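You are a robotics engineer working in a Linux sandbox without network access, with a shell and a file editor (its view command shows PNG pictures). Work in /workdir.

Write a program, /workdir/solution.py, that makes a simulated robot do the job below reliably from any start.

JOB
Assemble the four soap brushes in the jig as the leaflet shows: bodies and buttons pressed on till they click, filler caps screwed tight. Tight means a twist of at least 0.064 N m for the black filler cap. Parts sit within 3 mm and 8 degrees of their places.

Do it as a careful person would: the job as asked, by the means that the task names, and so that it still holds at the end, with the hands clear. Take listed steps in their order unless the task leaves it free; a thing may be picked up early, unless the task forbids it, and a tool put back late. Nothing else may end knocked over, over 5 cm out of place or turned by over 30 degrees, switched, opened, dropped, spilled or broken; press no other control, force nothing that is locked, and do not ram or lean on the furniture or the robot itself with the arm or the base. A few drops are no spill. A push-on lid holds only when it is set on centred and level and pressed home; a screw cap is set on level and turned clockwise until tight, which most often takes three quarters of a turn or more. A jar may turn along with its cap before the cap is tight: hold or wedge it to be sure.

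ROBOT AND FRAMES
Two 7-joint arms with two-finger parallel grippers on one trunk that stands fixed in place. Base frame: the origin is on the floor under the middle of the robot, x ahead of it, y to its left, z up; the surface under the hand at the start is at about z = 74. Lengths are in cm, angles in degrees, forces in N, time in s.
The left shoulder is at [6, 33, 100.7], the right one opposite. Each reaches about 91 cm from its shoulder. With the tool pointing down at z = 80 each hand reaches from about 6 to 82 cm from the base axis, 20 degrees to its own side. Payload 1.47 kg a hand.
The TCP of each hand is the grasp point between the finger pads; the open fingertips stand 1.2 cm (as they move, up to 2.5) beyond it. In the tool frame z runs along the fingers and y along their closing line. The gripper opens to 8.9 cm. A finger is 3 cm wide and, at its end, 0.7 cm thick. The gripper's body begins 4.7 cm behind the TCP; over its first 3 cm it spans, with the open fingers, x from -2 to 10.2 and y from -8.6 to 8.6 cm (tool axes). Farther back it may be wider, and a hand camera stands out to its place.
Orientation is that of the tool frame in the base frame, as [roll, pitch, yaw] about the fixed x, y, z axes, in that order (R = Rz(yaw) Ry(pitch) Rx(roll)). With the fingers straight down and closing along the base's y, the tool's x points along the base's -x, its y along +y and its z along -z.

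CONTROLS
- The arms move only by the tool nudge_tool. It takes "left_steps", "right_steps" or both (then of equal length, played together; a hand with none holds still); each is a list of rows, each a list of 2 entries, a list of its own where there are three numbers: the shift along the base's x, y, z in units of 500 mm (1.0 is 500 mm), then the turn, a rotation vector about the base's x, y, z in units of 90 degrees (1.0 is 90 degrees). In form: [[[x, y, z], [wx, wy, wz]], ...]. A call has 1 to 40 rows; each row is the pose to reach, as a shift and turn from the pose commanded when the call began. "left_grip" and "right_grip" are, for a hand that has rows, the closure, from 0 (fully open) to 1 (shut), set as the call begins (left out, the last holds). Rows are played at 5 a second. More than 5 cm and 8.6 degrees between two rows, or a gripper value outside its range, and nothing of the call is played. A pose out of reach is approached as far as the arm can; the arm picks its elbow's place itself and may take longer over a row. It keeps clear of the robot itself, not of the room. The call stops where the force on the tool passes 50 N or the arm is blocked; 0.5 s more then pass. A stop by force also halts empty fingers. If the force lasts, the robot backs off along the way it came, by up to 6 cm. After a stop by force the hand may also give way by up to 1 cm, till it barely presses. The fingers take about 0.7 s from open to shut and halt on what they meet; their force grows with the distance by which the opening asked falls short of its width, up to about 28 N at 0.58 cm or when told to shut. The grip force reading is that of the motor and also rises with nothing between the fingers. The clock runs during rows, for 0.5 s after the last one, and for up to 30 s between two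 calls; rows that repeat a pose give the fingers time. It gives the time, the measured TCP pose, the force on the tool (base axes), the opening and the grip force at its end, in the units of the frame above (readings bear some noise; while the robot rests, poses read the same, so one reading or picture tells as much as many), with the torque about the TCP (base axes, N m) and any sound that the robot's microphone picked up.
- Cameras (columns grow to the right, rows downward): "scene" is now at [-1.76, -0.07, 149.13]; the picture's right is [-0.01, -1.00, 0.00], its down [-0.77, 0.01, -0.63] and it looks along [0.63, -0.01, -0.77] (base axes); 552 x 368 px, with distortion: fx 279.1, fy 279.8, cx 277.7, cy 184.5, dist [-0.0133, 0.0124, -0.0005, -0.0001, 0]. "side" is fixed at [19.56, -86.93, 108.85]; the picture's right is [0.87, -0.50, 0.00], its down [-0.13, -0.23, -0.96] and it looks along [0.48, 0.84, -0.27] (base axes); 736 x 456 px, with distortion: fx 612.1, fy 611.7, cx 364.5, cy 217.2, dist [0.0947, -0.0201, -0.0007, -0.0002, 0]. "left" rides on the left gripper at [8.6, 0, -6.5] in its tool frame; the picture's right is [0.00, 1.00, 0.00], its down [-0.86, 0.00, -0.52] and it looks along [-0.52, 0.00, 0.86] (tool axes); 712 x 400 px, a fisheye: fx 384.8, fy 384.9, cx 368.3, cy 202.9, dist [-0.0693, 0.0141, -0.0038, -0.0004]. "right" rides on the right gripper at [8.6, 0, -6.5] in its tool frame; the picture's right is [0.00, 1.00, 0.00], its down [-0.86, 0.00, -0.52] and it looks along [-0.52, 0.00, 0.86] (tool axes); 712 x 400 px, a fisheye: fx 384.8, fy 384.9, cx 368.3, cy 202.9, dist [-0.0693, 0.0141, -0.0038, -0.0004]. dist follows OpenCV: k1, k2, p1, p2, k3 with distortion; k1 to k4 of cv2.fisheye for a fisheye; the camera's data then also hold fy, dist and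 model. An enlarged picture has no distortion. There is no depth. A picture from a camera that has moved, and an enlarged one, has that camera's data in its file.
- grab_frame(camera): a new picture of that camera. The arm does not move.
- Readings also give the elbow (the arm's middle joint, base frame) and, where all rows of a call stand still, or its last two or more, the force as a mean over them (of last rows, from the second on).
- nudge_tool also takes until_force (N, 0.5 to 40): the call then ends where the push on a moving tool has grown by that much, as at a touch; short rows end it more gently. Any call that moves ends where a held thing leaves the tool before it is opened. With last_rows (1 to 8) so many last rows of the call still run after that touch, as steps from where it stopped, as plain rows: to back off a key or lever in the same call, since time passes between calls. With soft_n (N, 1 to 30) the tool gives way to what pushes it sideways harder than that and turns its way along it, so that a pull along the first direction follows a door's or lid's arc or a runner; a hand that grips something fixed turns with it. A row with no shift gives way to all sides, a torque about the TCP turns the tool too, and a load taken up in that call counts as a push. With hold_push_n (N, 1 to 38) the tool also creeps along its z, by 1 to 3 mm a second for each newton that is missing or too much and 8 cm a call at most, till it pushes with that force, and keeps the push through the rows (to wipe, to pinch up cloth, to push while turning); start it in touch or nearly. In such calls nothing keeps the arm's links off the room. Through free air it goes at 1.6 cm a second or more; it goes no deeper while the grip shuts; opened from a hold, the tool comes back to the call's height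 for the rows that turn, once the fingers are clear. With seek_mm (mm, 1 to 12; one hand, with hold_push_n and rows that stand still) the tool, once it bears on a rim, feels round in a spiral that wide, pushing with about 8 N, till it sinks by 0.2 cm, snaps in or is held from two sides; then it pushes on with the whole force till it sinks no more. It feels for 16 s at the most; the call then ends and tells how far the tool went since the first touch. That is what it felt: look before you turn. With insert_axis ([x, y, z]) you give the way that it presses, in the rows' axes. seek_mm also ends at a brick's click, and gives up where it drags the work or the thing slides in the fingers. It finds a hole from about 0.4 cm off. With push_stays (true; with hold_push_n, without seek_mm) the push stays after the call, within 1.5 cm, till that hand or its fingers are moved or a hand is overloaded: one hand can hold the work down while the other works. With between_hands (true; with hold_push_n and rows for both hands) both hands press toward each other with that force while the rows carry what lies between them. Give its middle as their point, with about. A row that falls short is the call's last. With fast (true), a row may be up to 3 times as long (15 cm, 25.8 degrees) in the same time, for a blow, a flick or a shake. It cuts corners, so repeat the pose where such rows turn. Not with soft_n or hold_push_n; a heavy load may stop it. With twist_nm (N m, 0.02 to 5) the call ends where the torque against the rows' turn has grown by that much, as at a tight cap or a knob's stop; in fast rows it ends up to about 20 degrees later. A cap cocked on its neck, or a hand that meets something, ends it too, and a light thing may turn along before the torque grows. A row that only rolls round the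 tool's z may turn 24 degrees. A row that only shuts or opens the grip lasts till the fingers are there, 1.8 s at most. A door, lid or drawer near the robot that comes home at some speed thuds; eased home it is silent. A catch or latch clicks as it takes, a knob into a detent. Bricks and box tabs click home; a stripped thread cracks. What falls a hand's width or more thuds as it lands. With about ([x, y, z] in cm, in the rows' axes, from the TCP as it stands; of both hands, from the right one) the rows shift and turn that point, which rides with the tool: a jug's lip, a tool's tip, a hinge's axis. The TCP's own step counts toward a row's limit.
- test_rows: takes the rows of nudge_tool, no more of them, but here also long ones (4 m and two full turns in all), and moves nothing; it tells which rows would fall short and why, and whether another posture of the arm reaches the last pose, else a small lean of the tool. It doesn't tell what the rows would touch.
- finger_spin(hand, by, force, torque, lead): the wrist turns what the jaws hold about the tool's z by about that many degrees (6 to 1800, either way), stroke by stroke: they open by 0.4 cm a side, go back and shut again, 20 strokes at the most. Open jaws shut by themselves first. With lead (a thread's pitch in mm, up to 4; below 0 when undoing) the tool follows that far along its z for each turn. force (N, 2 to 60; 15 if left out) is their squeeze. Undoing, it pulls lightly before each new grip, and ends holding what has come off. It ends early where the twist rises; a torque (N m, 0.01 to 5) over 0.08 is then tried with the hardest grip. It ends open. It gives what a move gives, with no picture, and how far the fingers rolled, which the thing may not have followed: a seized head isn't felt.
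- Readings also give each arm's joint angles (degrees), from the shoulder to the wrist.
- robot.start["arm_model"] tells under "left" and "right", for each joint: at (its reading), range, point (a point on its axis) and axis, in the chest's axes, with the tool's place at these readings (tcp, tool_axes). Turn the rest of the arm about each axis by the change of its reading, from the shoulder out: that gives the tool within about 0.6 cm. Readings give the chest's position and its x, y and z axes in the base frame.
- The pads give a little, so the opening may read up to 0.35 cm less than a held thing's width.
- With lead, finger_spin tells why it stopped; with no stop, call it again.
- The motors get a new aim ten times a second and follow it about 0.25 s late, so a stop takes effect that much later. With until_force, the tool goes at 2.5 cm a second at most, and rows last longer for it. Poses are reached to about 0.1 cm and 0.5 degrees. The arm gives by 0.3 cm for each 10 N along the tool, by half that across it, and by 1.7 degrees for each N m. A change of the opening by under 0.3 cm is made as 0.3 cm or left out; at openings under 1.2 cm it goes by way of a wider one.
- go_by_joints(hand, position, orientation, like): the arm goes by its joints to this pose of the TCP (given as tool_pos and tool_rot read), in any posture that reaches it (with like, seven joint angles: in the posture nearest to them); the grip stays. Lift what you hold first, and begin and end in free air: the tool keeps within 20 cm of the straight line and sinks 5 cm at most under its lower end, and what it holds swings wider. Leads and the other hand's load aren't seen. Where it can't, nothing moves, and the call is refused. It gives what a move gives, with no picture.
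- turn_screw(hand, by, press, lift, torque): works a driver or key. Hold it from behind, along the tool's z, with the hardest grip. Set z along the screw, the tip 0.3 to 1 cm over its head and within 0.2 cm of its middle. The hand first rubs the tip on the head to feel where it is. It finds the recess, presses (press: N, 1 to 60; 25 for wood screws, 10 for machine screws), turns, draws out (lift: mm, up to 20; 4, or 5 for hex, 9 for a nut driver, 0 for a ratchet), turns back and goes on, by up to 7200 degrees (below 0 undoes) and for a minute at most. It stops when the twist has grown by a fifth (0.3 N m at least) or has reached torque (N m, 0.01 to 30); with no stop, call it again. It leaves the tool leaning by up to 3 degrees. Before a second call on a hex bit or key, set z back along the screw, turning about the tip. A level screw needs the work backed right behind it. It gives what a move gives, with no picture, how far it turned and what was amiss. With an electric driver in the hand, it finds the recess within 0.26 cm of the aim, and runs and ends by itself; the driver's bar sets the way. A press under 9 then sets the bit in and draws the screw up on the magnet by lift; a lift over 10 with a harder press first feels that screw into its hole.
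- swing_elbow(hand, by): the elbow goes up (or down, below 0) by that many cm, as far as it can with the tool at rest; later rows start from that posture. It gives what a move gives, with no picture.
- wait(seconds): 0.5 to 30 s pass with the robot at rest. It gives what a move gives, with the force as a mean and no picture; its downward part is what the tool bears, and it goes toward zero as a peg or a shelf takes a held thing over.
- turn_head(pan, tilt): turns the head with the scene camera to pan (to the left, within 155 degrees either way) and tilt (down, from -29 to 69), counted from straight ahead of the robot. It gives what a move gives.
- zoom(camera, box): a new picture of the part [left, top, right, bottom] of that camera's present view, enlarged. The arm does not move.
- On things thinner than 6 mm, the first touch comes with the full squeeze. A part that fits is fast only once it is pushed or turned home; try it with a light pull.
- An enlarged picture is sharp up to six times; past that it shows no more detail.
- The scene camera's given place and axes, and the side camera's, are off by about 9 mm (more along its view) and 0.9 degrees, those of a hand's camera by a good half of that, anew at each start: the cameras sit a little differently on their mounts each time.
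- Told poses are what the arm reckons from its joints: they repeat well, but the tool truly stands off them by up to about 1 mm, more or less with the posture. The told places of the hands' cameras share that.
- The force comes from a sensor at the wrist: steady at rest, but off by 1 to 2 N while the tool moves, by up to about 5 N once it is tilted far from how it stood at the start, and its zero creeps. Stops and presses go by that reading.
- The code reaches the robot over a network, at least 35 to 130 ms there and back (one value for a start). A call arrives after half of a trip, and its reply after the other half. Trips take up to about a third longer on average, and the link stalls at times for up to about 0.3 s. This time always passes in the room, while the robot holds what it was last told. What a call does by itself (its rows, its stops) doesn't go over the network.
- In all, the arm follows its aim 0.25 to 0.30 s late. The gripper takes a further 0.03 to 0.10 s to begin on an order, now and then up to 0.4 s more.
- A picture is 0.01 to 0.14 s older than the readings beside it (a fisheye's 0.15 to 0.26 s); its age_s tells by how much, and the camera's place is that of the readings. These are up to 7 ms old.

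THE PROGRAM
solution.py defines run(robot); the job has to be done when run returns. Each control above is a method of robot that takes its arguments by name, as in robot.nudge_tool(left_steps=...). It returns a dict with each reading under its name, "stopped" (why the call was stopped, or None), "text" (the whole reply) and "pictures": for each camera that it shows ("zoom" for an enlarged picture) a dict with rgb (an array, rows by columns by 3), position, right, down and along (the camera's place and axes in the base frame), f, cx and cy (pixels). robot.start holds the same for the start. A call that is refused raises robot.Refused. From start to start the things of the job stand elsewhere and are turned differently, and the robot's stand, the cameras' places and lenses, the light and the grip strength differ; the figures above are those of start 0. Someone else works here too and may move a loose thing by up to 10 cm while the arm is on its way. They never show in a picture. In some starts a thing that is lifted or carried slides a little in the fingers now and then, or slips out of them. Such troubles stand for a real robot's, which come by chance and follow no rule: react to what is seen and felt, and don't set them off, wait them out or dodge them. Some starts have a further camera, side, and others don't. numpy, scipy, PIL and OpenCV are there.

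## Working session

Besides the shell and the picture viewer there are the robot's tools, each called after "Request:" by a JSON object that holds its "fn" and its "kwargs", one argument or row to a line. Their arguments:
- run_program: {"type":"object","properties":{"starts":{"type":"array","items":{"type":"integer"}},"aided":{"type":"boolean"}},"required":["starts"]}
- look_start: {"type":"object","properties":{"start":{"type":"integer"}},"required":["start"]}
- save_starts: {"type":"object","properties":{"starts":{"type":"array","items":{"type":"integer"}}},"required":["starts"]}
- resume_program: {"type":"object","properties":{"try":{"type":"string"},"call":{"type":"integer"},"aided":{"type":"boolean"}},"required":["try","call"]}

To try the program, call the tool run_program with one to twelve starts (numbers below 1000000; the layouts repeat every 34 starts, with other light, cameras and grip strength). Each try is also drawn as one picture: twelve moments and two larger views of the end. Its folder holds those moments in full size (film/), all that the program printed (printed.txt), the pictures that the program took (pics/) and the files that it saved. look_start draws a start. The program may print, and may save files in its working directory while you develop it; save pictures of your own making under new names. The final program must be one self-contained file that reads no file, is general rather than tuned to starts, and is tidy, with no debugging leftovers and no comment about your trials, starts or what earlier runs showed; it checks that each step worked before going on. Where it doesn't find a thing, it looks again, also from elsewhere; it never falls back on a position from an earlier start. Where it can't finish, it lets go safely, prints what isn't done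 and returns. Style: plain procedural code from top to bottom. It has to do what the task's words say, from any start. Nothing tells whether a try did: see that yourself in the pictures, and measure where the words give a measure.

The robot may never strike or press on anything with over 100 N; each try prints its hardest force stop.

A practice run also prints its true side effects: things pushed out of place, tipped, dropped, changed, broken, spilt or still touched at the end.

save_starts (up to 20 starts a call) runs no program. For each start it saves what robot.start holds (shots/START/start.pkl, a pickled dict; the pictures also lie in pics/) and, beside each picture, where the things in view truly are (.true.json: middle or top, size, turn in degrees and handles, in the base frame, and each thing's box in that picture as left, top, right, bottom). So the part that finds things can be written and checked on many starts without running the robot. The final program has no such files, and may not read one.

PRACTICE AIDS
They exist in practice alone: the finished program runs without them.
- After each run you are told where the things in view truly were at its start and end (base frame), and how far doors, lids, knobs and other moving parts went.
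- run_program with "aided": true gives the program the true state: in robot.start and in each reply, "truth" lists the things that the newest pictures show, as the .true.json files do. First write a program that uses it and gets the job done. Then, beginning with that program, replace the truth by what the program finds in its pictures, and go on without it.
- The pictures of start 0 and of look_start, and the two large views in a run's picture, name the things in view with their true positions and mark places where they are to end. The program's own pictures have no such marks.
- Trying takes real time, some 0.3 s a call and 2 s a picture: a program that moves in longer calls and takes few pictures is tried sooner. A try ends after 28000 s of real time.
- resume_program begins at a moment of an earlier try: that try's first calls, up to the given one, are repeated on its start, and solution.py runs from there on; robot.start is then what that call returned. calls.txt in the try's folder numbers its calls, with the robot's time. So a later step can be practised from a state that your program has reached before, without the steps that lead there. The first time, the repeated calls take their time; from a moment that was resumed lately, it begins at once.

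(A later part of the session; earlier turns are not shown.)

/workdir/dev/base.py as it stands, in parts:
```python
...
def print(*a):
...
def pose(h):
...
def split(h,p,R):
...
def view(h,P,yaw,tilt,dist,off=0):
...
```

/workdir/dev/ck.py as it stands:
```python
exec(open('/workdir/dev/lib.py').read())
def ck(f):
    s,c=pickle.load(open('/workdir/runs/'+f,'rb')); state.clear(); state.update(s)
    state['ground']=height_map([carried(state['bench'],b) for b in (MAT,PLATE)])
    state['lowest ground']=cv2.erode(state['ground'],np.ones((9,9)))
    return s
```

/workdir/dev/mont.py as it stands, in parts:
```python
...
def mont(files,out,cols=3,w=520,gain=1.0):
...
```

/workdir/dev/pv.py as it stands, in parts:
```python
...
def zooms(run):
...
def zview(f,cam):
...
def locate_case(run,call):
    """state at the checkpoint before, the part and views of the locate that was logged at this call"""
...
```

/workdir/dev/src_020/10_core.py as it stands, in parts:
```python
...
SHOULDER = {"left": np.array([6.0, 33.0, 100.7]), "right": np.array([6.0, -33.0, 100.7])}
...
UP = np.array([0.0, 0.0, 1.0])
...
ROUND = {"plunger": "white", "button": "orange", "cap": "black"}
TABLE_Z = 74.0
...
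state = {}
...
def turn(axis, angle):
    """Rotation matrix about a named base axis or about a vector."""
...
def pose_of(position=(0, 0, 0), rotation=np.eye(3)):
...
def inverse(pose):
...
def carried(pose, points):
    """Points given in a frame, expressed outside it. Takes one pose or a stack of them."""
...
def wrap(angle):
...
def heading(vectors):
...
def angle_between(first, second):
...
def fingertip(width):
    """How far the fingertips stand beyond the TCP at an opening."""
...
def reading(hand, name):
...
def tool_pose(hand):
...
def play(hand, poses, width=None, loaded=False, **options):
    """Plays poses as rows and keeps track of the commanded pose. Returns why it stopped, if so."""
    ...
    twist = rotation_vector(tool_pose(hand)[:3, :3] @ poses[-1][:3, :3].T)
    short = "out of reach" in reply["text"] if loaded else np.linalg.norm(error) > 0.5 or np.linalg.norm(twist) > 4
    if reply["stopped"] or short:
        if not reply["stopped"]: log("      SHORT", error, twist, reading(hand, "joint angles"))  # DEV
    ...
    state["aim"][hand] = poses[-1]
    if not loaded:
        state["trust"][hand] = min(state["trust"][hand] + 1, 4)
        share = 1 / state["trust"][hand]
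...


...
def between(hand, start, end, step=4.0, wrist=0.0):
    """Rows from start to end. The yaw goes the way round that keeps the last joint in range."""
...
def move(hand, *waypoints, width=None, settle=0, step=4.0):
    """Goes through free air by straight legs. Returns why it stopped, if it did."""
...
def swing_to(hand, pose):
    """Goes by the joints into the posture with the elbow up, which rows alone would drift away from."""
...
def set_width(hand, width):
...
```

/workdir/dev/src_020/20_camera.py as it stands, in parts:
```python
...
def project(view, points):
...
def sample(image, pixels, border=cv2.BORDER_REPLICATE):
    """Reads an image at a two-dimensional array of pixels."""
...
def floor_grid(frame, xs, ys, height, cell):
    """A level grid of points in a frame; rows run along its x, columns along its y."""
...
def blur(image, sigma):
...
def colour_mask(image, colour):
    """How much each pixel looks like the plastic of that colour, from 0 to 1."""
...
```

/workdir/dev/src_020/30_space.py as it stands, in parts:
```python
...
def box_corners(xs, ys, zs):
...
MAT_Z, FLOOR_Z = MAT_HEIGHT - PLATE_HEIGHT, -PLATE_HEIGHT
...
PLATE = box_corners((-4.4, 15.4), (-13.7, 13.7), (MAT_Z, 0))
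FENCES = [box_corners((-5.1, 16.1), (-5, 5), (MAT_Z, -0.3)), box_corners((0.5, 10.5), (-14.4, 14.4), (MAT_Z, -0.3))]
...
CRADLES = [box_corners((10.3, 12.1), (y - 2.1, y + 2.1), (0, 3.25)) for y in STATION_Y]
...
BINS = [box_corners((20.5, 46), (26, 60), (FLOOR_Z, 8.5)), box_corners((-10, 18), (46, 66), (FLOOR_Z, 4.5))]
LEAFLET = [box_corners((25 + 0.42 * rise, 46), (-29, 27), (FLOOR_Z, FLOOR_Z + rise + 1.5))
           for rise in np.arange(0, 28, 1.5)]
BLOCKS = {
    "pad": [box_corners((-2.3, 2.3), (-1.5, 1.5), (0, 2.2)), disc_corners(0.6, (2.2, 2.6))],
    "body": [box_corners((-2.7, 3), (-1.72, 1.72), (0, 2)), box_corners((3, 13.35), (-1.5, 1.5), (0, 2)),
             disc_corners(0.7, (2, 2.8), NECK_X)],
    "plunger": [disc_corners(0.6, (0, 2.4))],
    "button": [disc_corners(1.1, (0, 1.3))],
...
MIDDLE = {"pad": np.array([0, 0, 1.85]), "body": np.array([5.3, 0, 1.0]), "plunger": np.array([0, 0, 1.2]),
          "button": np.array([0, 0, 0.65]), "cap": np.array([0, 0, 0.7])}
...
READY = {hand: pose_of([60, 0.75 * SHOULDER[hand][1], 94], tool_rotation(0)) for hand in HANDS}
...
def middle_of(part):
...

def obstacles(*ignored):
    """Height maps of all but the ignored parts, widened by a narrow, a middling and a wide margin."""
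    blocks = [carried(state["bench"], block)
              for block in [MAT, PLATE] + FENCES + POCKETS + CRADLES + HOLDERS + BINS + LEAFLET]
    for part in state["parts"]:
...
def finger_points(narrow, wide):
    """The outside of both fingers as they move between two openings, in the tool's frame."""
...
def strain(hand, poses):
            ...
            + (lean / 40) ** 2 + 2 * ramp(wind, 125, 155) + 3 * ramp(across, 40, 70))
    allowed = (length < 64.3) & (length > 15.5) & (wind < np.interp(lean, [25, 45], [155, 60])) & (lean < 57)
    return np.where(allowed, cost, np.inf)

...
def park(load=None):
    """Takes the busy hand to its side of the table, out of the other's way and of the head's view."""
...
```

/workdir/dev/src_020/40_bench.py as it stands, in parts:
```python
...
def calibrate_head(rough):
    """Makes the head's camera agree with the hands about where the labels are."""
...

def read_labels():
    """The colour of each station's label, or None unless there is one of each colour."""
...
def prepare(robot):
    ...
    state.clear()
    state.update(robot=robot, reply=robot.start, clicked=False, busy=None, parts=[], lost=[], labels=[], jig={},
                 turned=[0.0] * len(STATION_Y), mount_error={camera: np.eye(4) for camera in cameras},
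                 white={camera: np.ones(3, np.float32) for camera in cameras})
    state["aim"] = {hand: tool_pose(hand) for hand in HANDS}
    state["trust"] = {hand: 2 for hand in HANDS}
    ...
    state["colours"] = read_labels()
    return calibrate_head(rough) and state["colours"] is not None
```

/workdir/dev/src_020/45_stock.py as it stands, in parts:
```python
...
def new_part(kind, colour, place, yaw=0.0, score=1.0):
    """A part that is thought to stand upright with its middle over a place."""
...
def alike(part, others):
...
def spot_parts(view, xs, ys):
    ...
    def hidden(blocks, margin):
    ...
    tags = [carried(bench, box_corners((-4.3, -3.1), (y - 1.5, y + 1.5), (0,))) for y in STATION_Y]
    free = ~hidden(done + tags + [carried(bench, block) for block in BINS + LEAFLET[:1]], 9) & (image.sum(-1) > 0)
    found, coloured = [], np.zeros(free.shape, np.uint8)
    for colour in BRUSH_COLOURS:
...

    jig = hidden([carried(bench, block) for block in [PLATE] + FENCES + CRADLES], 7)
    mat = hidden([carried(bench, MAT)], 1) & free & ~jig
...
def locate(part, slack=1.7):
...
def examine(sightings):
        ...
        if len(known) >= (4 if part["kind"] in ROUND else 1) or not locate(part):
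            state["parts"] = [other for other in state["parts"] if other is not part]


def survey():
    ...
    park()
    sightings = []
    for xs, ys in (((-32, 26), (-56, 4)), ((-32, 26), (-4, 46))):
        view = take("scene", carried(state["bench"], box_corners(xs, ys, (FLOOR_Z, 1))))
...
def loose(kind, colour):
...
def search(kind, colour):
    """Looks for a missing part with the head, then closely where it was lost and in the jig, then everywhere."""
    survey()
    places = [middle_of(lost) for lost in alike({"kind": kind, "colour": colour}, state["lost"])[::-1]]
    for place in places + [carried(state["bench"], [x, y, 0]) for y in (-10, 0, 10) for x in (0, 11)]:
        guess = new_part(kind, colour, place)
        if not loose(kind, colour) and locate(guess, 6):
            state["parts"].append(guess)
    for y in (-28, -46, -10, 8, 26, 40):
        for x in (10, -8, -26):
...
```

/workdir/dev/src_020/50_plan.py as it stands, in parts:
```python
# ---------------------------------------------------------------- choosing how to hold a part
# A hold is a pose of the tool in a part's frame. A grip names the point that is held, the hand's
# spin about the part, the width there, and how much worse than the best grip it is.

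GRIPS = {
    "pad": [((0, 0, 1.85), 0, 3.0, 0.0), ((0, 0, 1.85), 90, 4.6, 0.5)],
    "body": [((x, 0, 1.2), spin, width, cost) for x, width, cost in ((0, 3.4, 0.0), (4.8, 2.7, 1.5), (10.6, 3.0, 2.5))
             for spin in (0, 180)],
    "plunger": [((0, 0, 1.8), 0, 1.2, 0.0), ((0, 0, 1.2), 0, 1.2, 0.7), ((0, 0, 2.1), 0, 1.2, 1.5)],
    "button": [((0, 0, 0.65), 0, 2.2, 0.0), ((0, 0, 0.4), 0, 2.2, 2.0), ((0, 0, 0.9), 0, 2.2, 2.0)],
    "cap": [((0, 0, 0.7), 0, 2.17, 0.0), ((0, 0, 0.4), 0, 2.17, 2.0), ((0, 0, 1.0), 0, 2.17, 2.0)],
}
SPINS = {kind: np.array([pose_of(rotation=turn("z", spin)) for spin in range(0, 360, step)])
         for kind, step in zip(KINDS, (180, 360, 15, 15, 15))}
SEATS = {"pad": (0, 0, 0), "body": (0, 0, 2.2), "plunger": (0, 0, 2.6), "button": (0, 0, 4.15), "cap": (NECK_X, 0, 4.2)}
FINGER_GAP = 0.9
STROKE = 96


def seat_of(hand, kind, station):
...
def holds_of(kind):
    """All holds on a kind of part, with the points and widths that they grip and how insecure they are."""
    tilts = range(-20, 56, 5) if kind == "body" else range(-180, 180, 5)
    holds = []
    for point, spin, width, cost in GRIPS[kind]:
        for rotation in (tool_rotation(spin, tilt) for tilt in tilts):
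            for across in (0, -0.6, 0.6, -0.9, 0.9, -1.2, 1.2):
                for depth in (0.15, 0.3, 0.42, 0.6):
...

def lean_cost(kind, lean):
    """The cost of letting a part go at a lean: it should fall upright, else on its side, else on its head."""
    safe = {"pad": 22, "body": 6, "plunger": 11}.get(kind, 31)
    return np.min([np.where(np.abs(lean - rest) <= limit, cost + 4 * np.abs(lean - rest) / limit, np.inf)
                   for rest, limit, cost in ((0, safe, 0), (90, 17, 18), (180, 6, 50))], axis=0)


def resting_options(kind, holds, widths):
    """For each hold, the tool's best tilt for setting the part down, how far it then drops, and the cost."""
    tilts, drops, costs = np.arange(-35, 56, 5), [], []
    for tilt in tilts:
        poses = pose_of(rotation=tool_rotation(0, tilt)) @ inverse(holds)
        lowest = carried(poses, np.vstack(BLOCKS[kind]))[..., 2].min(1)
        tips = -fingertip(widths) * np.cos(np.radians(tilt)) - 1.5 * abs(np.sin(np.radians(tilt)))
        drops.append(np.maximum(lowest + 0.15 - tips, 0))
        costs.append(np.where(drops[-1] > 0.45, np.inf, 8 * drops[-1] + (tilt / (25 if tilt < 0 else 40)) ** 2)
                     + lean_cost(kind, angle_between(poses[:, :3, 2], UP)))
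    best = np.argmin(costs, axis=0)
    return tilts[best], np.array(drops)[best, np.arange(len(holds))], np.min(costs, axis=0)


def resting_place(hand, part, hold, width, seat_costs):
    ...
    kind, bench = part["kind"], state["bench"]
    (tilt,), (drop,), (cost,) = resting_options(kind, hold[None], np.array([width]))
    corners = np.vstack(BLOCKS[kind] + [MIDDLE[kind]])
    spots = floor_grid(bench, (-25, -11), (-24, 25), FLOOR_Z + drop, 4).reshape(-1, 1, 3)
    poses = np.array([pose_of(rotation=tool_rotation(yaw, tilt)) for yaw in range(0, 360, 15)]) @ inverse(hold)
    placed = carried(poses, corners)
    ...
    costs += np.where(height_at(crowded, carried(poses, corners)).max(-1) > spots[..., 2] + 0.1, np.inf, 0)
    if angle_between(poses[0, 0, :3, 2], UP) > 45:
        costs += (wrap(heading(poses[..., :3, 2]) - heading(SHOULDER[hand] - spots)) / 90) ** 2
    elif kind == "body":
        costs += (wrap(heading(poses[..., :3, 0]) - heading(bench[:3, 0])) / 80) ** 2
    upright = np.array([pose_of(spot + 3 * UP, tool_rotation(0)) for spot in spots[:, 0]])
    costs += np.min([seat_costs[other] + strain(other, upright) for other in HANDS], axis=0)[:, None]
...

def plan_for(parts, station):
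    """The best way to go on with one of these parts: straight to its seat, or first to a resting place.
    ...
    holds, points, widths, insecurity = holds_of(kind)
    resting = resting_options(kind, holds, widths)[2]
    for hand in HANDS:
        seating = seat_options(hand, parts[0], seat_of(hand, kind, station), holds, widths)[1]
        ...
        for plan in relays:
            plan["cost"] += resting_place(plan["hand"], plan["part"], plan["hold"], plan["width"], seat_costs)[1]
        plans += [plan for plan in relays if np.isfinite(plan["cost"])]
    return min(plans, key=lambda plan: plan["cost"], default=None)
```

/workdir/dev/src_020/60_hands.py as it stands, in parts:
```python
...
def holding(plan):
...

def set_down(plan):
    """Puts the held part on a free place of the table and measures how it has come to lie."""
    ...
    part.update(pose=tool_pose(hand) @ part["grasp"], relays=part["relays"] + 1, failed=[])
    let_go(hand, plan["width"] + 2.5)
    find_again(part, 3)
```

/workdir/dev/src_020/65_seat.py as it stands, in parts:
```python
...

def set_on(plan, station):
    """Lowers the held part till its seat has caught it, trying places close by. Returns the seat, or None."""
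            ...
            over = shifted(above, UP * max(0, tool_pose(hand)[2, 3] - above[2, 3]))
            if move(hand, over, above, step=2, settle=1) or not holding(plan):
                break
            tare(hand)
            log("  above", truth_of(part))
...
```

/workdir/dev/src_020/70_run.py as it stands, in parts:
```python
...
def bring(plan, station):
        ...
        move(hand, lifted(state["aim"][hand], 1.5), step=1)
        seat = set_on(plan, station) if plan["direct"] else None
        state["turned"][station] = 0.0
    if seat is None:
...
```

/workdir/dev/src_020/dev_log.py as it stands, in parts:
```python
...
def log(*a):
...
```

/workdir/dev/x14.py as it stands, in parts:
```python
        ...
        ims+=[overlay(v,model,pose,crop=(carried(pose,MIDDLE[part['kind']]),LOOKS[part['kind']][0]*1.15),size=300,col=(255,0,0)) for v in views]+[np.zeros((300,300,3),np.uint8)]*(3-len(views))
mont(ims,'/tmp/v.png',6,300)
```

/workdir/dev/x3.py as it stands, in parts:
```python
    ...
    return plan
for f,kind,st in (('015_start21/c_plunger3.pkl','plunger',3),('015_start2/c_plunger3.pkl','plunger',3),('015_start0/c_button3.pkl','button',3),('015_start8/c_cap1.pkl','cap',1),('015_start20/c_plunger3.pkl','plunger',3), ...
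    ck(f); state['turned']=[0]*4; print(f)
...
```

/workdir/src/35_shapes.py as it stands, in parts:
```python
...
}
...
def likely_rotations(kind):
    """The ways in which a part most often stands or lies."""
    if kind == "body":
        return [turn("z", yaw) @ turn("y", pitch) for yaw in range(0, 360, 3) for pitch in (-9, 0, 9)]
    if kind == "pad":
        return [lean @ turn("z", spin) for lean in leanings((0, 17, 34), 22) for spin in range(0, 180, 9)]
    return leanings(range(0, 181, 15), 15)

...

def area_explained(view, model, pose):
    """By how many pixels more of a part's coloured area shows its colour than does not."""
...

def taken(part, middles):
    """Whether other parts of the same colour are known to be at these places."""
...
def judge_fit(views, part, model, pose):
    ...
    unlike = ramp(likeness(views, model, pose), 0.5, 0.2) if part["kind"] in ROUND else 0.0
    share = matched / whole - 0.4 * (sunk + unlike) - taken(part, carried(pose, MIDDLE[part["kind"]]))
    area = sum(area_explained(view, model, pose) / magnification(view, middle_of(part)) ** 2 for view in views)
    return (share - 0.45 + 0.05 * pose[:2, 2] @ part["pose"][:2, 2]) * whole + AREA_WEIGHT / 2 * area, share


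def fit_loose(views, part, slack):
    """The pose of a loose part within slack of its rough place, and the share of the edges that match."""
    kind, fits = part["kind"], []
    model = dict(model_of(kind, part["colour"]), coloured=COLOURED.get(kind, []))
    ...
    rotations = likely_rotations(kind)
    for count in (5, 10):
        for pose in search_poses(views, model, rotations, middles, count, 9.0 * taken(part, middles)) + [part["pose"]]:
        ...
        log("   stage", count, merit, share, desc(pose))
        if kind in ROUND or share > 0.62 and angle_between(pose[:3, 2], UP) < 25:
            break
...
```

```bash
cd /workdir && python - <<'E'
p='src/35_shapes.py'; s=open(p).read()
def rep(a,b):
    global s
    assert s.count(a)==1,(s.count(a),a); s=s.replace(a,b)
a=s.index('def area_explained'); b=s.index('def taken')
s=s[:a]+'''def colour_areas(view, model, pose, place):
    """In square cm at a place: the part's coloured area, how much of it shows the colour, and how much close round it."""
    cell = 0.06
    scale = 1 / (cell * magnification(view, place))
    mask = colour_mask(cv2.resize(view["image"], None, fx=scale, fy=scale, interpolation=cv2.INTER_AREA), model["colour"])
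    area = coloured_area(view, model, pose, 0.5 / scale, scale, mask.shape)
    ring = cv2.dilate(area, np.ones((17, 17))) - cv2.dilate(area, np.ones((3, 3)))
    return np.array([area.sum(), np.sum(mask * area), np.sum(mask * ring)]) * cell ** 2


'''+s[b:]
rep('''    share = matched / whole - 0.4 * (sunk + unlike) - taken(part, carried(pose, MIDDLE[part["kind"]]))
    area = sum(area_explained(view, model, pose) / magnification(view, middle_of(part)) ** 2 for view in views)
    return (share - 0.45 + 0.05 * pose[:2, 2] @ part["pose"][:2, 2]) * whole + AREA_WEIGHT / 2 * area, share''',
'''    share = matched / whole - 0.4 * (sunk + unlike) - taken(part, carried(pose, MIDDLE[part["kind"]]))
    merit = (share - 0.45 + 0.05 * pose[:2, 2] @ part["pose"][:2, 2]) * whole
    if model["coloured"]:
        area, within, beside = sum(colour_areas(view, model, pose, middle_of(part)) for view in views)
        merit += AREA_WEIGHT * (within - area / 2)
        state["iou"] = within / (area + beside + 0.1)  # DEV
        share += np.interp(within / (area + beside + 0.1), [0.3, 0.6, 0.8], [-0.3, 0, 0.12])
    return merit, share''')
open(p,'w').write(s)
E
cat > dev/x15.py <<'E'
# re-fit logged locates of toppled pads (or anything matching)
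exec(open('/workdir/dev/pv.py').read())
import random; random.seed(int(sys.argv[1]))
C=[]
for f in sorted(glob.glob('/workdir/runs/020_start*/log.txt')):
    seen={}
    for l in open(f):
        m=re.search(r'#(\d+) locate pad (\w+) \w+ \[.*?\] (\S+) -> .*true tilt (\d+) yaw (\S+)',l)
        if m and int(m.group(4))>8:
            k=(m.group(2,4,5)); seen[k]=seen.get(k,0)+1
            if seen[k]<=4: C.append((f.split('/')[-2],int(m.group(1)),m))
for run,call,m in C[int(sys.argv[1])::2]:
    try: views,part,slack,l=locate_case(run,call)
    except Exception as e: continue
    t=time.time(); pose,share=fit_loose(views,part,slack)
    judge_fit(views,part,dict(model_of('pad',part['colour']),coloured=COLOURED['pad']),pose)
    print(run[9:],call,part['colour'],len(views),slack,'%.0fs tilt %.0f yaw %.0f share %.2f iou %.2f | true'%(time.time()-t,angle_between(pose[:3,2],UP),heading(pose[:3,0]),share,state['iou']),*m.group(4,5),flush=True)
E
(python dev/x15.py 0 > /tmp/o1 2>&1 &  python dev/x15.py 1  > /tmp/o2 2>&1; wait); cat /tmp/o1 /tmp/o2 | sort -n -k1 -k2
```

```text
1 99 yellow 2 1.7 4s tilt 15 yaw 41 share 1.01 iou 0.96 | true 16 -142.0
1 261 blue 2 6.0 23s tilt 163 yaw -1 share -0.09 iou 0.00 | true 16 -142.0
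1 263 blue 3 6.0 34s tilt 142 yaw 124 share -0.27 iou 0.00 | true 16 -142.0
1 369 pink 2 1.7 12s tilt 84 yaw 0 share 0.83 iou 0.86 | true 86 0.0
1 389 pink 2 1.7 12s tilt 148 yaw -179 share 0.16 iou 0.35 | true 155 -180.0
1 391 pink 3 1.7 18s tilt 145 yaw -107 share 0.01 iou 0.28 | true 155 -180.0
1 395 pink 2 1.7 12s tilt 172 yaw -180 share 0.82 iou 0.66 | true 155 -180.0
1 397 pink 3 1.7 18s tilt 158 yaw 180 share 0.76 iou 0.74 | true 155 -180.0
6 117 pink 2 1.7 12s tilt 32 yaw 52 share 0.98 iou 0.94 | true 34 -128.0
6 192 pink 2 1.7 11s tilt 84 yaw 164 share 0.92 iou 0.92 | true 86 -87.0
6 201 pink 2 1.7 11s tilt 83 yaw 165 share 0.69 iou 0.92 | true 86 -87.0
8 117 pink 2 1.7 3s tilt 13 yaw 40 share 1.02 iou 0.95 | true 14 -141.0
8 192 pink 2 1.7 11s tilt 156 yaw -166 share -0.15 iou 0.01 | true 153 24.0
8 194 pink 3 1.7 16s tilt 151 yaw 17 share -0.00 iou 0.31 | true 153 24.0
8 198 pink 2 1.7 11s tilt 153 yaw 24 share 0.79 iou 0.76 | true 153 24.0
8 200 pink 3 1.7 16s tilt 151 yaw 24 share 0.87 iou 0.78 | true 153 24.0
8 212 pink 2 1.7 11s tilt 155 yaw 25 share 0.84 iou 0.76 | true 152 25.0
8 214 pink 3 1.7 17s tilt 149 yaw -155 share 0.84 iou 0.75 | true 152 25.0
8 223 pink 2 1.7 11s tilt 154 yaw 25 share 0.85 iou 0.77 | true 152 25.0
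8 225 pink 3 1.7 17s tilt 153 yaw 25 share 0.79 iou 0.69 | true 152 25.0
8 2145 pink 2 1.7 12s tilt 158 yaw 22 share 0.79 iou 0.70 | true 155 22.0
8 2147 pink 3 1.7 16s tilt 153 yaw 22 share 0.81 iou 0.65 | true 155 22.0
8 2392 pink 2 1.7 11s tilt 130 yaw 22 share 0.19 iou 0.58 | true 155 22.0
8 2394 pink 3 1.7 16s tilt 142 yaw 21 share 0.26 iou 0.51 | true 155 22.0
10 119 green 2 1.7 3s tilt 18 yaw 78 share 1.02 iou 0.95 | true 20 78.0
10 207 pink 2 1.7 3s tilt 20 yaw 90 share 0.99 iou 0.93 | true 21 -90.0
10 226 pink 2 1.7 12s tilt 103 yaw 107 share 0.22 iou 0.50 | true 21 -20.0
10 228 pink 3 1.7 17s tilt 99 yaw 124 share 0.19 iou 0.56 | true 21 -20.0
10 232 pink 2 1.7 3s tilt 21 yaw 160 share 0.93 iou 0.94 | true 21 -20.0
13 135 green 2 1.7 3s tilt 21 yaw 99 share 1.02 iou 0.94 | true 23 99.0
14 115 green 2 1.7 3s tilt 17 yaw 98 share 1.02 iou 0.94 | true 19 97.0
14 135 pink 2 1.7 3s tilt 17 yaw 168 share 1.01 iou 0.95 | true 17 169.0
14 209 pink 2 1.7 12s tilt 154 yaw 136 share -0.22 iou 0.00 | true 152 74.0
14 211 pink 3 1.7 18s tilt 178 yaw 0 share 0.07 iou 0.00 | true 152 74.0
14 215 pink 2 1.7 12s tilt 150 yaw 74 share 0.90 iou 0.75 | true 152 74.0
14 217 pink 3 1.7 18s tilt 151 yaw -106 share 0.92 iou 0.76 | true 152 74.0
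14 256 pink 2 3.0 13s tilt 89 yaw 122 share 0.78 iou 0.85 | true 86 -58.0
14 258 pink 3 3.0 21s tilt 86 yaw 121 share 0.77 iou 0.88 | true 86 -58.0
14 262 pink 2 1.7 11s tilt 73 yaw 123 share 0.79 iou 0.83 | true 86 -58.0
14 264 pink 3 1.7 16s tilt 86 yaw 121 share 0.78 iou 0.87 | true 86 -58.0
16 113 pink 2 1.7 3s tilt 16 yaw -5 share 1.03 iou 0.95 | true 17 175.0
19 62 blue 2 1.7 3s tilt 10 yaw 14 share 0.96 iou 0.93 | true 12 14.0
19 85 yellow 2 1.7 3s tilt 16 yaw 9 share 1.06 iou 0.95 | true 17 8.0
19 113 green 2 1.7 3s tilt 13 yaw 123 share 1.02 iou 0.95 | true 14 -55.0
19 117 pink 2 1.7 3s tilt 15 yaw 125 share 0.99 iou 0.95 | true 16 123.0
19 200 pink 3 1.7 17s tilt 121 yaw 114 share -0.03 iou 0.34 | true 86 98.0
19 204 pink 2 1.7 11s tilt 94 yaw 98 share 0.81 iou 0.80 | true 86 98.0
19 206 pink 3 1.7 17s tilt 85 yaw 98 share 0.81 iou 0.84 | true 86 98.0
19 215 pink 2 1.7 11s tilt 90 yaw 98 share 0.84 iou 0.81 | true 86 98.0
19 235 pink 3 6.0 31s tilt 66 yaw -73 share -0.25 iou 0.00 | true 17 8.0
19 346 pink 2 6.0 21s tilt 82 yaw -28 share -0.29 iou 0.00 | true 17 8.0
19 348 pink 3 6.0 30s tilt 67 yaw -81 share -0.24 iou 0.00 | true 17 8.0
20 93 green 2 1.7 12s tilt 25 yaw 113 share 1.06 iou 0.95 | true 25 113.0
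20 193 pink 2 1.7 3s tilt 23 yaw 6 share 0.98 iou 0.95 | true 23 7.0
22 121 yellow 2 1.7 3s tilt 16 yaw 83 share 1.02 iou 0.93 | true 17 83.0
22 208 pink 3 6.0 31s tilt 122 yaw -174 share -0.16 iou 0.37 | true 180 12.0
22 312 pink 3 6.0 31s tilt 121 yaw -174 share -0.13 iou 0.38 | true 180 12.0
22 316 pink 2 6.0 22s tilt 147 yaw -151 share -0.13 iou 0.27 | true 180 12.0
```

```bash
cd /workdir && python - <<'E'
def edit(p,*pairs):
    s=open('src/'+p).read()
    for a,b in pairs:
        assert s.count(a)==1,(p,s.count(a),a); s=s.replace(a,b)
    open('src/'+p,'w').write(s)
edit('10_core.py',
('''    short = "out of reach" in reply["text"] if loaded else np.linalg.norm(error) > 0.5 or np.linalg.norm(twist) > 4
    if reply["stopped"] or short:''','''    astray = np.linalg.norm(error) > 0.5 or np.linalg.norm(twist) > 4
    pressing = loaded or astray and np.linalg.norm(reading(hand, "contact_force")) > 6
    if reply["stopped"] or ("out of reach" in reply["text"] if pressing else astray):'''),
('''    if not loaded:
        state["trust"][hand] = min''','''    if pressing and not loaded:
        log("      BLOCKED", error, twist, reading(hand, "contact_force"))
        return "blocked"
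    if not loaded:
        state["trust"][hand] = min'''))
edit('30_space.py',
('''LEAFLET = [box_corners((25 + 0.42 * rise, 46), (-29, 27), (FLOOR_Z, FLOOR_Z + rise + 1.5))
           for rise in np.arange(0, 28, 1.5)]
''',''),
('''def obstacles(*ignored):''','''def leaflet_blocks():
    """The leaflet that leans behind the jig, as a flight of steps."""
    return [box_corners((25 + 0.42 * rise, 46), (state["leaflet end"], 27), (FLOOR_Z, FLOOR_Z + rise + 1.5))
            for rise in np.arange(0, 28, 1.5)]


def obstacles(*ignored):'''),
('HOLDERS + BINS + LEAFLET]','HOLDERS + BINS + leaflet_blocks()]'),
('''    allowed = (length < 64.3) & (length > 15.5) & (wind < np.interp(lean, [25, 45], [155, 60])) & (lean < 57)
    return np.where(allowed, cost, np.inf)''','''    forward = np.abs(wrap(heading(poses[..., :3, 2]) - heading(outward))) < 45
    most_wind = np.maximum(np.interp(lean, [25, 45], [155, 60]), 115 * forward)
    return np.where((length < 64.3) & (length > 15.5) & (wind < most_wind) & (lean < 57), cost, np.inf)'''))
edit('35_shapes.py',
('''        if kind in ROUND or share > 0.62 and angle_between(pose[:3, 2], UP) < 25:''','''        if kind in ROUND or merit < -2 or share > 0.75 and angle_between(pose[:3, 2], UP) < 30:'''),
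('''    for count in (5, 10):''','''    for count in (5, 12):'''))
edit('40_bench.py',
('''def read_labels():''','''def find_leaflet_end():
    """Where the leaflet behind the jig ends on the right: a little beyond the last of its upright lines."""
    cell, ys = 0.1, (-38, 0)
    grid = floor_grid(state["bench"] @ pose_of([26.5, 0, FLOOR_Z], turn("y", -67)), (3, 8), ys, 0, cell)
    logs = np.log(blur(from_above(take("scene", grid.reshape(-1, 3)), grid), 1.5) + 12)
    lines = np.median(np.linalg.norm(np.gradient(logs, axis=1), axis=-1), axis=0)
    log("leaflet", ys[0] + cell * np.argmax(lines > 0.3 * lines.max()) - 1.5, lines.max())
    return ys[0] + cell * np.argmax(lines > 0.3 * lines.max()) - 1.5


def read_labels():'''),
('''lost=[], labels=[], jig={},''','''lost=[], leads=[], labels=[], jig={},'''),
('''    state["aim"] = {hand''','''    state["leaflet end"] = -32.0
    state["aim"] = {hand'''),
('''    return calibrate_head(rough) and state["colours"] is not None''','''    if state["colours"] is None or not calibrate_head(rough):
        return False
    state["leaflet end"] = find_leaflet_end()
    return True'''))
edit('45_stock.py',
('''    free = ~hidden(done + tags + [carried(bench, block) for block in BINS + LEAFLET[:1]], 9) & (image.sum(-1) > 0)
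''','''    foot = leaflet_blocks()[0]
    free = ~hidden(done + tags + [carried(bench, block) for block in BINS + [foot + [3, 0, 0]]], 9) & (image.sum(-1) > 0)
'''),
('''    jig = hidden([carried(bench, block) for block in [PLATE] + FENCES + CRADLES], 7)''','''    jig = hidden([carried(bench, block) for block in [PLATE, foot] + FENCES + CRADLES], 7)'''),
('''            state["parts"] = [other for other in state["parts"] if other is not part]
''','''            state["parts"] = [other for other in state["parts"] if other is not part]
            state["leads"].append(middle_of(part))
'''),
('''    sightings = []
    for xs, ys in (((-32, 26), (-56, 4)), ((-32, 26), (-4, 46))):''','''    sightings, state["leads"] = [], []
    for xs, ys in (((-32, 36), (-56, 4)), ((-32, 28), (-4, 46))):'''),
('''    """Looks for a missing part with the head, then closely where it was lost and in the jig, then everywhere."""
    survey()
    places = [middle_of(lost) for lost in alike({"kind": kind, "colour": colour}, state["lost"])[::-1]]
    for place in places + [carried(state["bench"], [x, y, 0]) for y in (-10, 0, 10) for x in (0, 11)]:
        guess = new_part(kind, colour, place)
        if not loose(kind, colour) and locate(guess, 6):
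            state["parts"].append(guess)
''','''    """Looks for a missing part: with the head, where it was lost, at unexplained things, in the jig, everywhere."""
    survey()
    places = [middle_of(lost) for lost in alike({"kind": kind, "colour": colour}, state["lost"])[::-1]]
    places += state["leads"][:6] + [carried(state["bench"], [x, y, 0]) for y in (-10, 0, 10) for x in (0, 11)]
    for index, place in enumerate(places):
        guess = new_part(kind, colour, place)
        fresh = all(np.linalg.norm(place[:2] - other[:2]) > 2.5 for other in places[:index])
        if fresh and not loose(kind, colour) and locate(guess, 6):
            state["parts"].append(guess)
'''))
s=open('src/50_plan.py').read()
a=s.index('# A hold is a pose'); b=s.index('SPINS = {')
s=s[:a]+'''# A hold is a pose of the tool in a part's frame. A grip names the point that is held, the hand's
# spin and roll about the part, the width there, and how much worse than the best grip it is.

GRIPS = {
    "pad": [((0, 0, 1.85), 0, 0, 3.0, 0.0), ((0, 0, 1.85), 90, 0, 4.6, 0.5), ((0, 0.8, 1.85), 90, 0, 4.6, 3.0),
            ((0, -0.8, 1.85), 90, 0, 4.6, 3.0), ((0, 0, 0.9), 0, 0, 2.9, 3.5), ((0, 0, 0.9), 90, 0, 4.5, 4.0)],
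    "body": [((x, 0, z), spin, roll, width, cost) for spin in (0, 180) for z, roll in ((1.2, 0), (0.8, 180))
             for x, width, cost in ((0, 3.4, 0.0), (4.8, 2.7, 1.5), (10.6, 3.0, 2.5))]
    + [((x, -roll / 250, 1), spin, roll, 2.0, cost) for spin in (0, 180) for roll in (90, -90)
       for x, cost in ((4.8, 0.0), (0.5, 1.0), (8, 1.0))],
    "plunger": [((0, 0, 1.8), 0, 0, 1.2, 0.0), ((0, 0, 1.2), 0, 0, 1.2, 0.7), ((0, 0, 2.1), 0, 0, 1.2, 1.5),
                ((0, 0, 1.2), 0, 90, 2.4, 2.0)],
    "button": [((0, 0, 0.65), 0, 0, 2.2, 0.0), ((0, 0, 0.4), 0, 0, 2.2, 2.0), ((0, 0, 0.9), 0, 0, 2.2, 2.0),
               ((0, -0.3, 0.65), 0, 90, 1.3, 2.0)],
    "cap": [((0, 0, 0.7), 0, 0, 2.17, 0.0), ((0, 0, 0.4), 0, 0, 2.17, 2.0), ((0, 0, 1.0), 0, 0, 2.17, 2.0),
            ((0, -0.3, 0.7), 0, 90, 1.4, 2.0)],
}
'''+s[b:]
open('src/50_plan.py','w').write(s)
edit('50_plan.py',
('''    tilts = range(-20, 56, 5) if kind == "body" else range(-180, 180, 5)
    holds = []
    for point, spin, width, cost in GRIPS[kind]:
        for rotation in (tool_rotation(spin, tilt) for tilt in tilts):''','''    holds = []
    for point, spin, roll, width, cost in GRIPS[kind]:
        tilts = range(-20, 56, 5) if kind == "body" or roll else range(-180, 180, 5)
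        for rotation in (turn("x", roll) @ tool_rotation(spin, tilt) for tilt in tilts):'''),
('''def lean_cost(kind, lean):
    """The cost of letting a part go at a lean: it should fall upright, else on its side, else on its head."""
    safe = {"pad": 22, "body": 6, "plunger": 11}.get(kind, 31)
    return np.min([np.where(np.abs(lean - rest) <= limit, cost + 4 * np.abs(lean - rest) / limit, np.inf)
                   for rest, limit, cost in ((0, safe, 0), (90, 17, 18), (180, 6, 50))], axis=0)
''','''def lean_cost(kind, poses):
    """The cost of letting a part go at a lean: it should fall upright, else on its side, else on its head."""
    lean, safe = angle_between(poses[:, :3, 2], UP), {"pad": 22, "body": 47, "plunger": 11}.get(kind, 31)
    pitch = np.abs(90 - angle_between(poses[:, :3, 0], UP)) * (kind == "body")
    costs = [np.where(np.abs(lean - rest) <= limit, cost + 4 * np.abs(lean - rest) / limit, np.inf)
             for rest, limit, cost in ((0, safe, 0), (90, 17, 18), (180, 6, 50))]
    return np.min(costs, axis=0) + np.where(pitch > 6, np.inf, pitch / 1.5)
'''),
('''    """For each hold, the tool's best tilt for setting the part down, how far it then drops, and the cost."""
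    tilts, drops, costs = np.arange(-35, 56, 5), [], []
    for tilt in tilts:
        poses = pose_of(rotation=tool_rotation(0, tilt)) @ inverse(holds)
        lowest = carried(poses, np.vstack(BLOCKS[kind]))[..., 2].min(1)
        tips = -fingertip(widths) * np.cos(np.radians(tilt)) - 1.5 * abs(np.sin(np.radians(tilt)))
        drops.append(np.maximum(lowest + 0.15 - tips, 0))
        costs.append(np.where(drops[-1] > 0.45, np.inf, 8 * drops[-1] + (tilt / (25 if tilt < 0 else 40)) ** 2)
                     + lean_cost(kind, angle_between(poses[:, :3, 2], UP)))
    best = np.argmin(costs, axis=0)
    return tilts[best], np.array(drops)[best, np.arange(len(holds))], np.min(costs, axis=0)
''','''    """For each hold, the tool's best rotation for setting the part down, how far it then drops, and the cost.

    A body that is held on its side is rolled till it will fall upright.
    """
    leans = [(tilt, 0) for tilt in range(-35, 56, 5)] + [(0, roll) for roll in (46, -46) if kind == "body"]
    rotations, drops, costs = np.array([turn("x", roll) @ tool_rotation(0, tilt) for tilt, roll in leans]), [], []
    sizes, size_index = np.unique(widths, return_inverse=True)
    for (tilt, _), rotation in zip(leans, rotations):
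        poses = pose_of(rotation=rotation) @ inverse(holds)
        lowest = carried(poses, np.vstack(BLOCKS[kind]))[..., 2].min(1)
        tips = np.array([np.min(finger_points(size, size + FINGER_GAP) @ rotation[2]) for size in sizes])
        drops.append(np.maximum(lowest + 0.15 - tips[size_index], 0))
        costs.append(np.where(drops[-1] > 0.45, np.inf, 8 * drops[-1] + (tilt / (25 if tilt < 0 else 40)) ** 2)
                     + lean_cost(kind, poses))
    best = np.argmin(costs, axis=0)
    return rotations[best], np.array(drops)[best, np.arange(len(holds))], np.min(costs, axis=0)
'''),
('''    (tilt,), (drop,), (cost,) = resting''','''    (rotation,), (drop,), (cost,) = resting'''),
('''pose_of(rotation=tool_rotation(yaw, tilt)) for yaw in range(0, 360, 15)]) @ inverse(hold)''','''pose_of(rotation=turn("z", yaw) @ rotation) for yaw in range(0, 360, 15)]) @ inverse(hold)'''),
('''    if angle_between(poses[0, 0, :3, 2], UP) > 45:
        costs += (wrap(heading(poses[..., :3, 2]) - heading(SHOULDER[hand] - spots)) / 90) ** 2
    elif kind == "body":
        costs += (wrap(heading(poses[..., :3, 0]) - heading(bench[:3, 0])) / 80) ** 2
''','''    if kind == "body":
        costs += (wrap(heading(poses[..., :3, 0]) - heading(bench[:3, 0])) / 80) ** 2
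    elif angle_between(poses[0, 0, :3, 2], UP) > 45:
        costs += (wrap(heading(poses[..., :3, 2]) - heading(SHOULDER[hand] - spots)) / 90) ** 2
'''),
('''def plan_for(parts, station):''','''def can_hand_over(kind, holds, points):
    """Whether holds have a body upside down by one end, such that the other hand can take it from its top."""
    return (kind == "body") & (holds[..., 2, 2] > 0.9) & (holds[..., 2, 0] < -0.3) & (np.abs(points[..., 0] - 5.3) > 5)


def plan_for(parts, station):'''),
('''    resting = resting_options(kind, holds, widths)[2]
''','''    resting = np.where(can_hand_over(kind, holds, points), 10, resting_options(kind, holds, widths)[2])
'''),
('''            plan["cost"] += resting_place(plan["hand"], plan["part"], plan["hold"], plan["width"], seat_costs)[1]
''','''            if not can_hand_over(kind, plan["hold"], plan["point"]):
                plan["cost"] += resting_place(plan["hand"], plan["part"], plan["hold"], plan["width"], seat_costs)[1]
'''))
edit('60_hands.py',
('''    let_go(hand, plan["width"] + 2.5)
''','''    let_go(hand, plan["width"] + (FINGER_GAP if abs(goal[2, 1]) > 0.3 else 2.5))
'''),
('''def set_down(plan):''','''def withdraw(hand, opening):
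    """Opens a hand, draws it back along its fingers and parks it."""
    set_width(hand, opening)
    move(hand, state["aim"][hand] @ pose_of([0, 0, -8]), step=2)
    state["busy"] = hand
    park()


def hand_over(plan):
    """Stands a body that is held upside down on end in the air, and lets the other hand take it from its top."""
    hand, part = plan["hand"], plan["part"]
    other, side = ("right", -1) if hand == "left" else ("left", 1)
    upper = np.sign(plan["hold"][0, 0])
    axes = np.column_stack([upper * UP, np.cross([0, side, 0], upper * UP), [0, side, 0]])
    middle = np.array([carried(state["bench"], [-15, 0, 0])[0], 0, TABLE_Z + 13])
    if not carry(plan, pose_of(middle - axes @ MIDDLE["body"], axes) @ inverse(part["grasp"])):
        return
    point, width = ((0, 0, 1.2), 3.4) if plan["point"][0] > 5 else ((10.6, 0, 1.2), 3.0)
    rotation = tool_rotation(90 - 90 * upper, -20)
    hold = pose_of(point - rotation[:, 2] * (fingertip(width) - 0.5), rotation)
    goal = inverse(state["jig"][hand] @ inverse(state["jig"][other])) @ tool_pose(hand) @ part["grasp"] @ hold
    swing_to(other, READY[other])
    blocked = move(other, goal @ pose_of([0, 0, -12]), goal @ pose_of([0, 0, -4]), width=width + 2.5, settle=2)
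    log("taker", blocked, tool_pose(other)[:3, 3] - goal[:3, 3], reading(other, "joint angles"), reading(hand, "joint angles"))
    if not blocked and holding(plan):
        blocked = play(other, between(other, state["aim"][other], goal, step=0.6) + [goal], until_force=6)
        set_width(other, width + 2.5 if blocked else 0)
    taken_over = dict(plan, hand=other, hold=hold, point=np.array(point), width=width, opening=width + 2.5)
    log("hand over", blocked, reading(other, "width"), reading(other, "contact_force"), reading(hand, "contact_force"))
    if holding(taken_over):
        part["grasp"], hand, other = inverse(hold), other, hand
        plan.update(taken_over)
    withdraw(other, 6.0)
    state["busy"] = hand


def set_down(plan):'''))
edit('65_seat.py',
('''            if move(hand, over, above, step=2, settle=1) or not holding(plan):
                break
''','''            if move(hand, over, step=2) or descend(hand, above) or not holding(plan):
                break
'''),
('''def set_on(plan, station):''','''def descend(hand, goal):
    """Goes down to a pose unless it touches something on the way. Returns why it stopped, if it did."""
    return play(hand, between(hand, state["aim"][hand], goal, step=0.5) + [goal] * 2, until_force=8)


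def set_on(plan, station):'''))
edit('70_run.py',
('''        seat = set_on(plan, station) if plan["direct"] else None
''','''        if can_hand_over(kind, plan["hold"], plan["point"]):
            hand_over(plan)
        seat = set_on(plan, station) if plan["direct"] else None
'''))
E
cat > dev/x10.py <<'E'
exec(open('/workdir/dev/pv.py').read())
def log(*a): print(*a)
ims=[]
for s in (1,6,8,10,13,14,16,18,19,20,22,23):
    run='020_start%d'%s; S=ck(run+'/c_pad0.pkl')
    Z=zooms(run); v=zview(Z[min(Z)],'scene')
    def from_above(view,grid): return sample(view['image'],project(view,grid))
    take=lambda c,p: v
    e=find_leaflet_end()
    grid=floor_grid(state["bench"] @ pose_of([26.5, 0, FLOOR_Z], turn("y", -67)), (0, 10), (-38,0), 0, 0.1)
    im=np.uint8(np.clip(from_above(v,grid)[::-1,::-1,::-1]*1.2,0,255)).copy()
    cv2.line(im,(int(-e/0.1),0),(int(-e/0.1),100),(0,0,255),1)
    cv2.putText(im,str(s),(4,16),0,0.55,(0,255,255),1); ims.append(im)
mont(ims,'/tmp/v.png',3,450)
E
python dev/x10.py
```

```text
leaflet -19.2 0.3632018
leaflet -20.099999999999998 0.3683216
leaflet -20.2 0.29869133
leaflet -29.6 0.264588
leaflet -25.5 0.24991961
leaflet -21.8 0.32633168
leaflet -18.799999999999997 0.24198115
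leaflet -19.9 0.40567946
leaflet -24.7 0.34489065
leaflet -22.3 0.31336164
leaflet -21.7 0.25233397
leaflet -26.299999999999997 0.42001688
```

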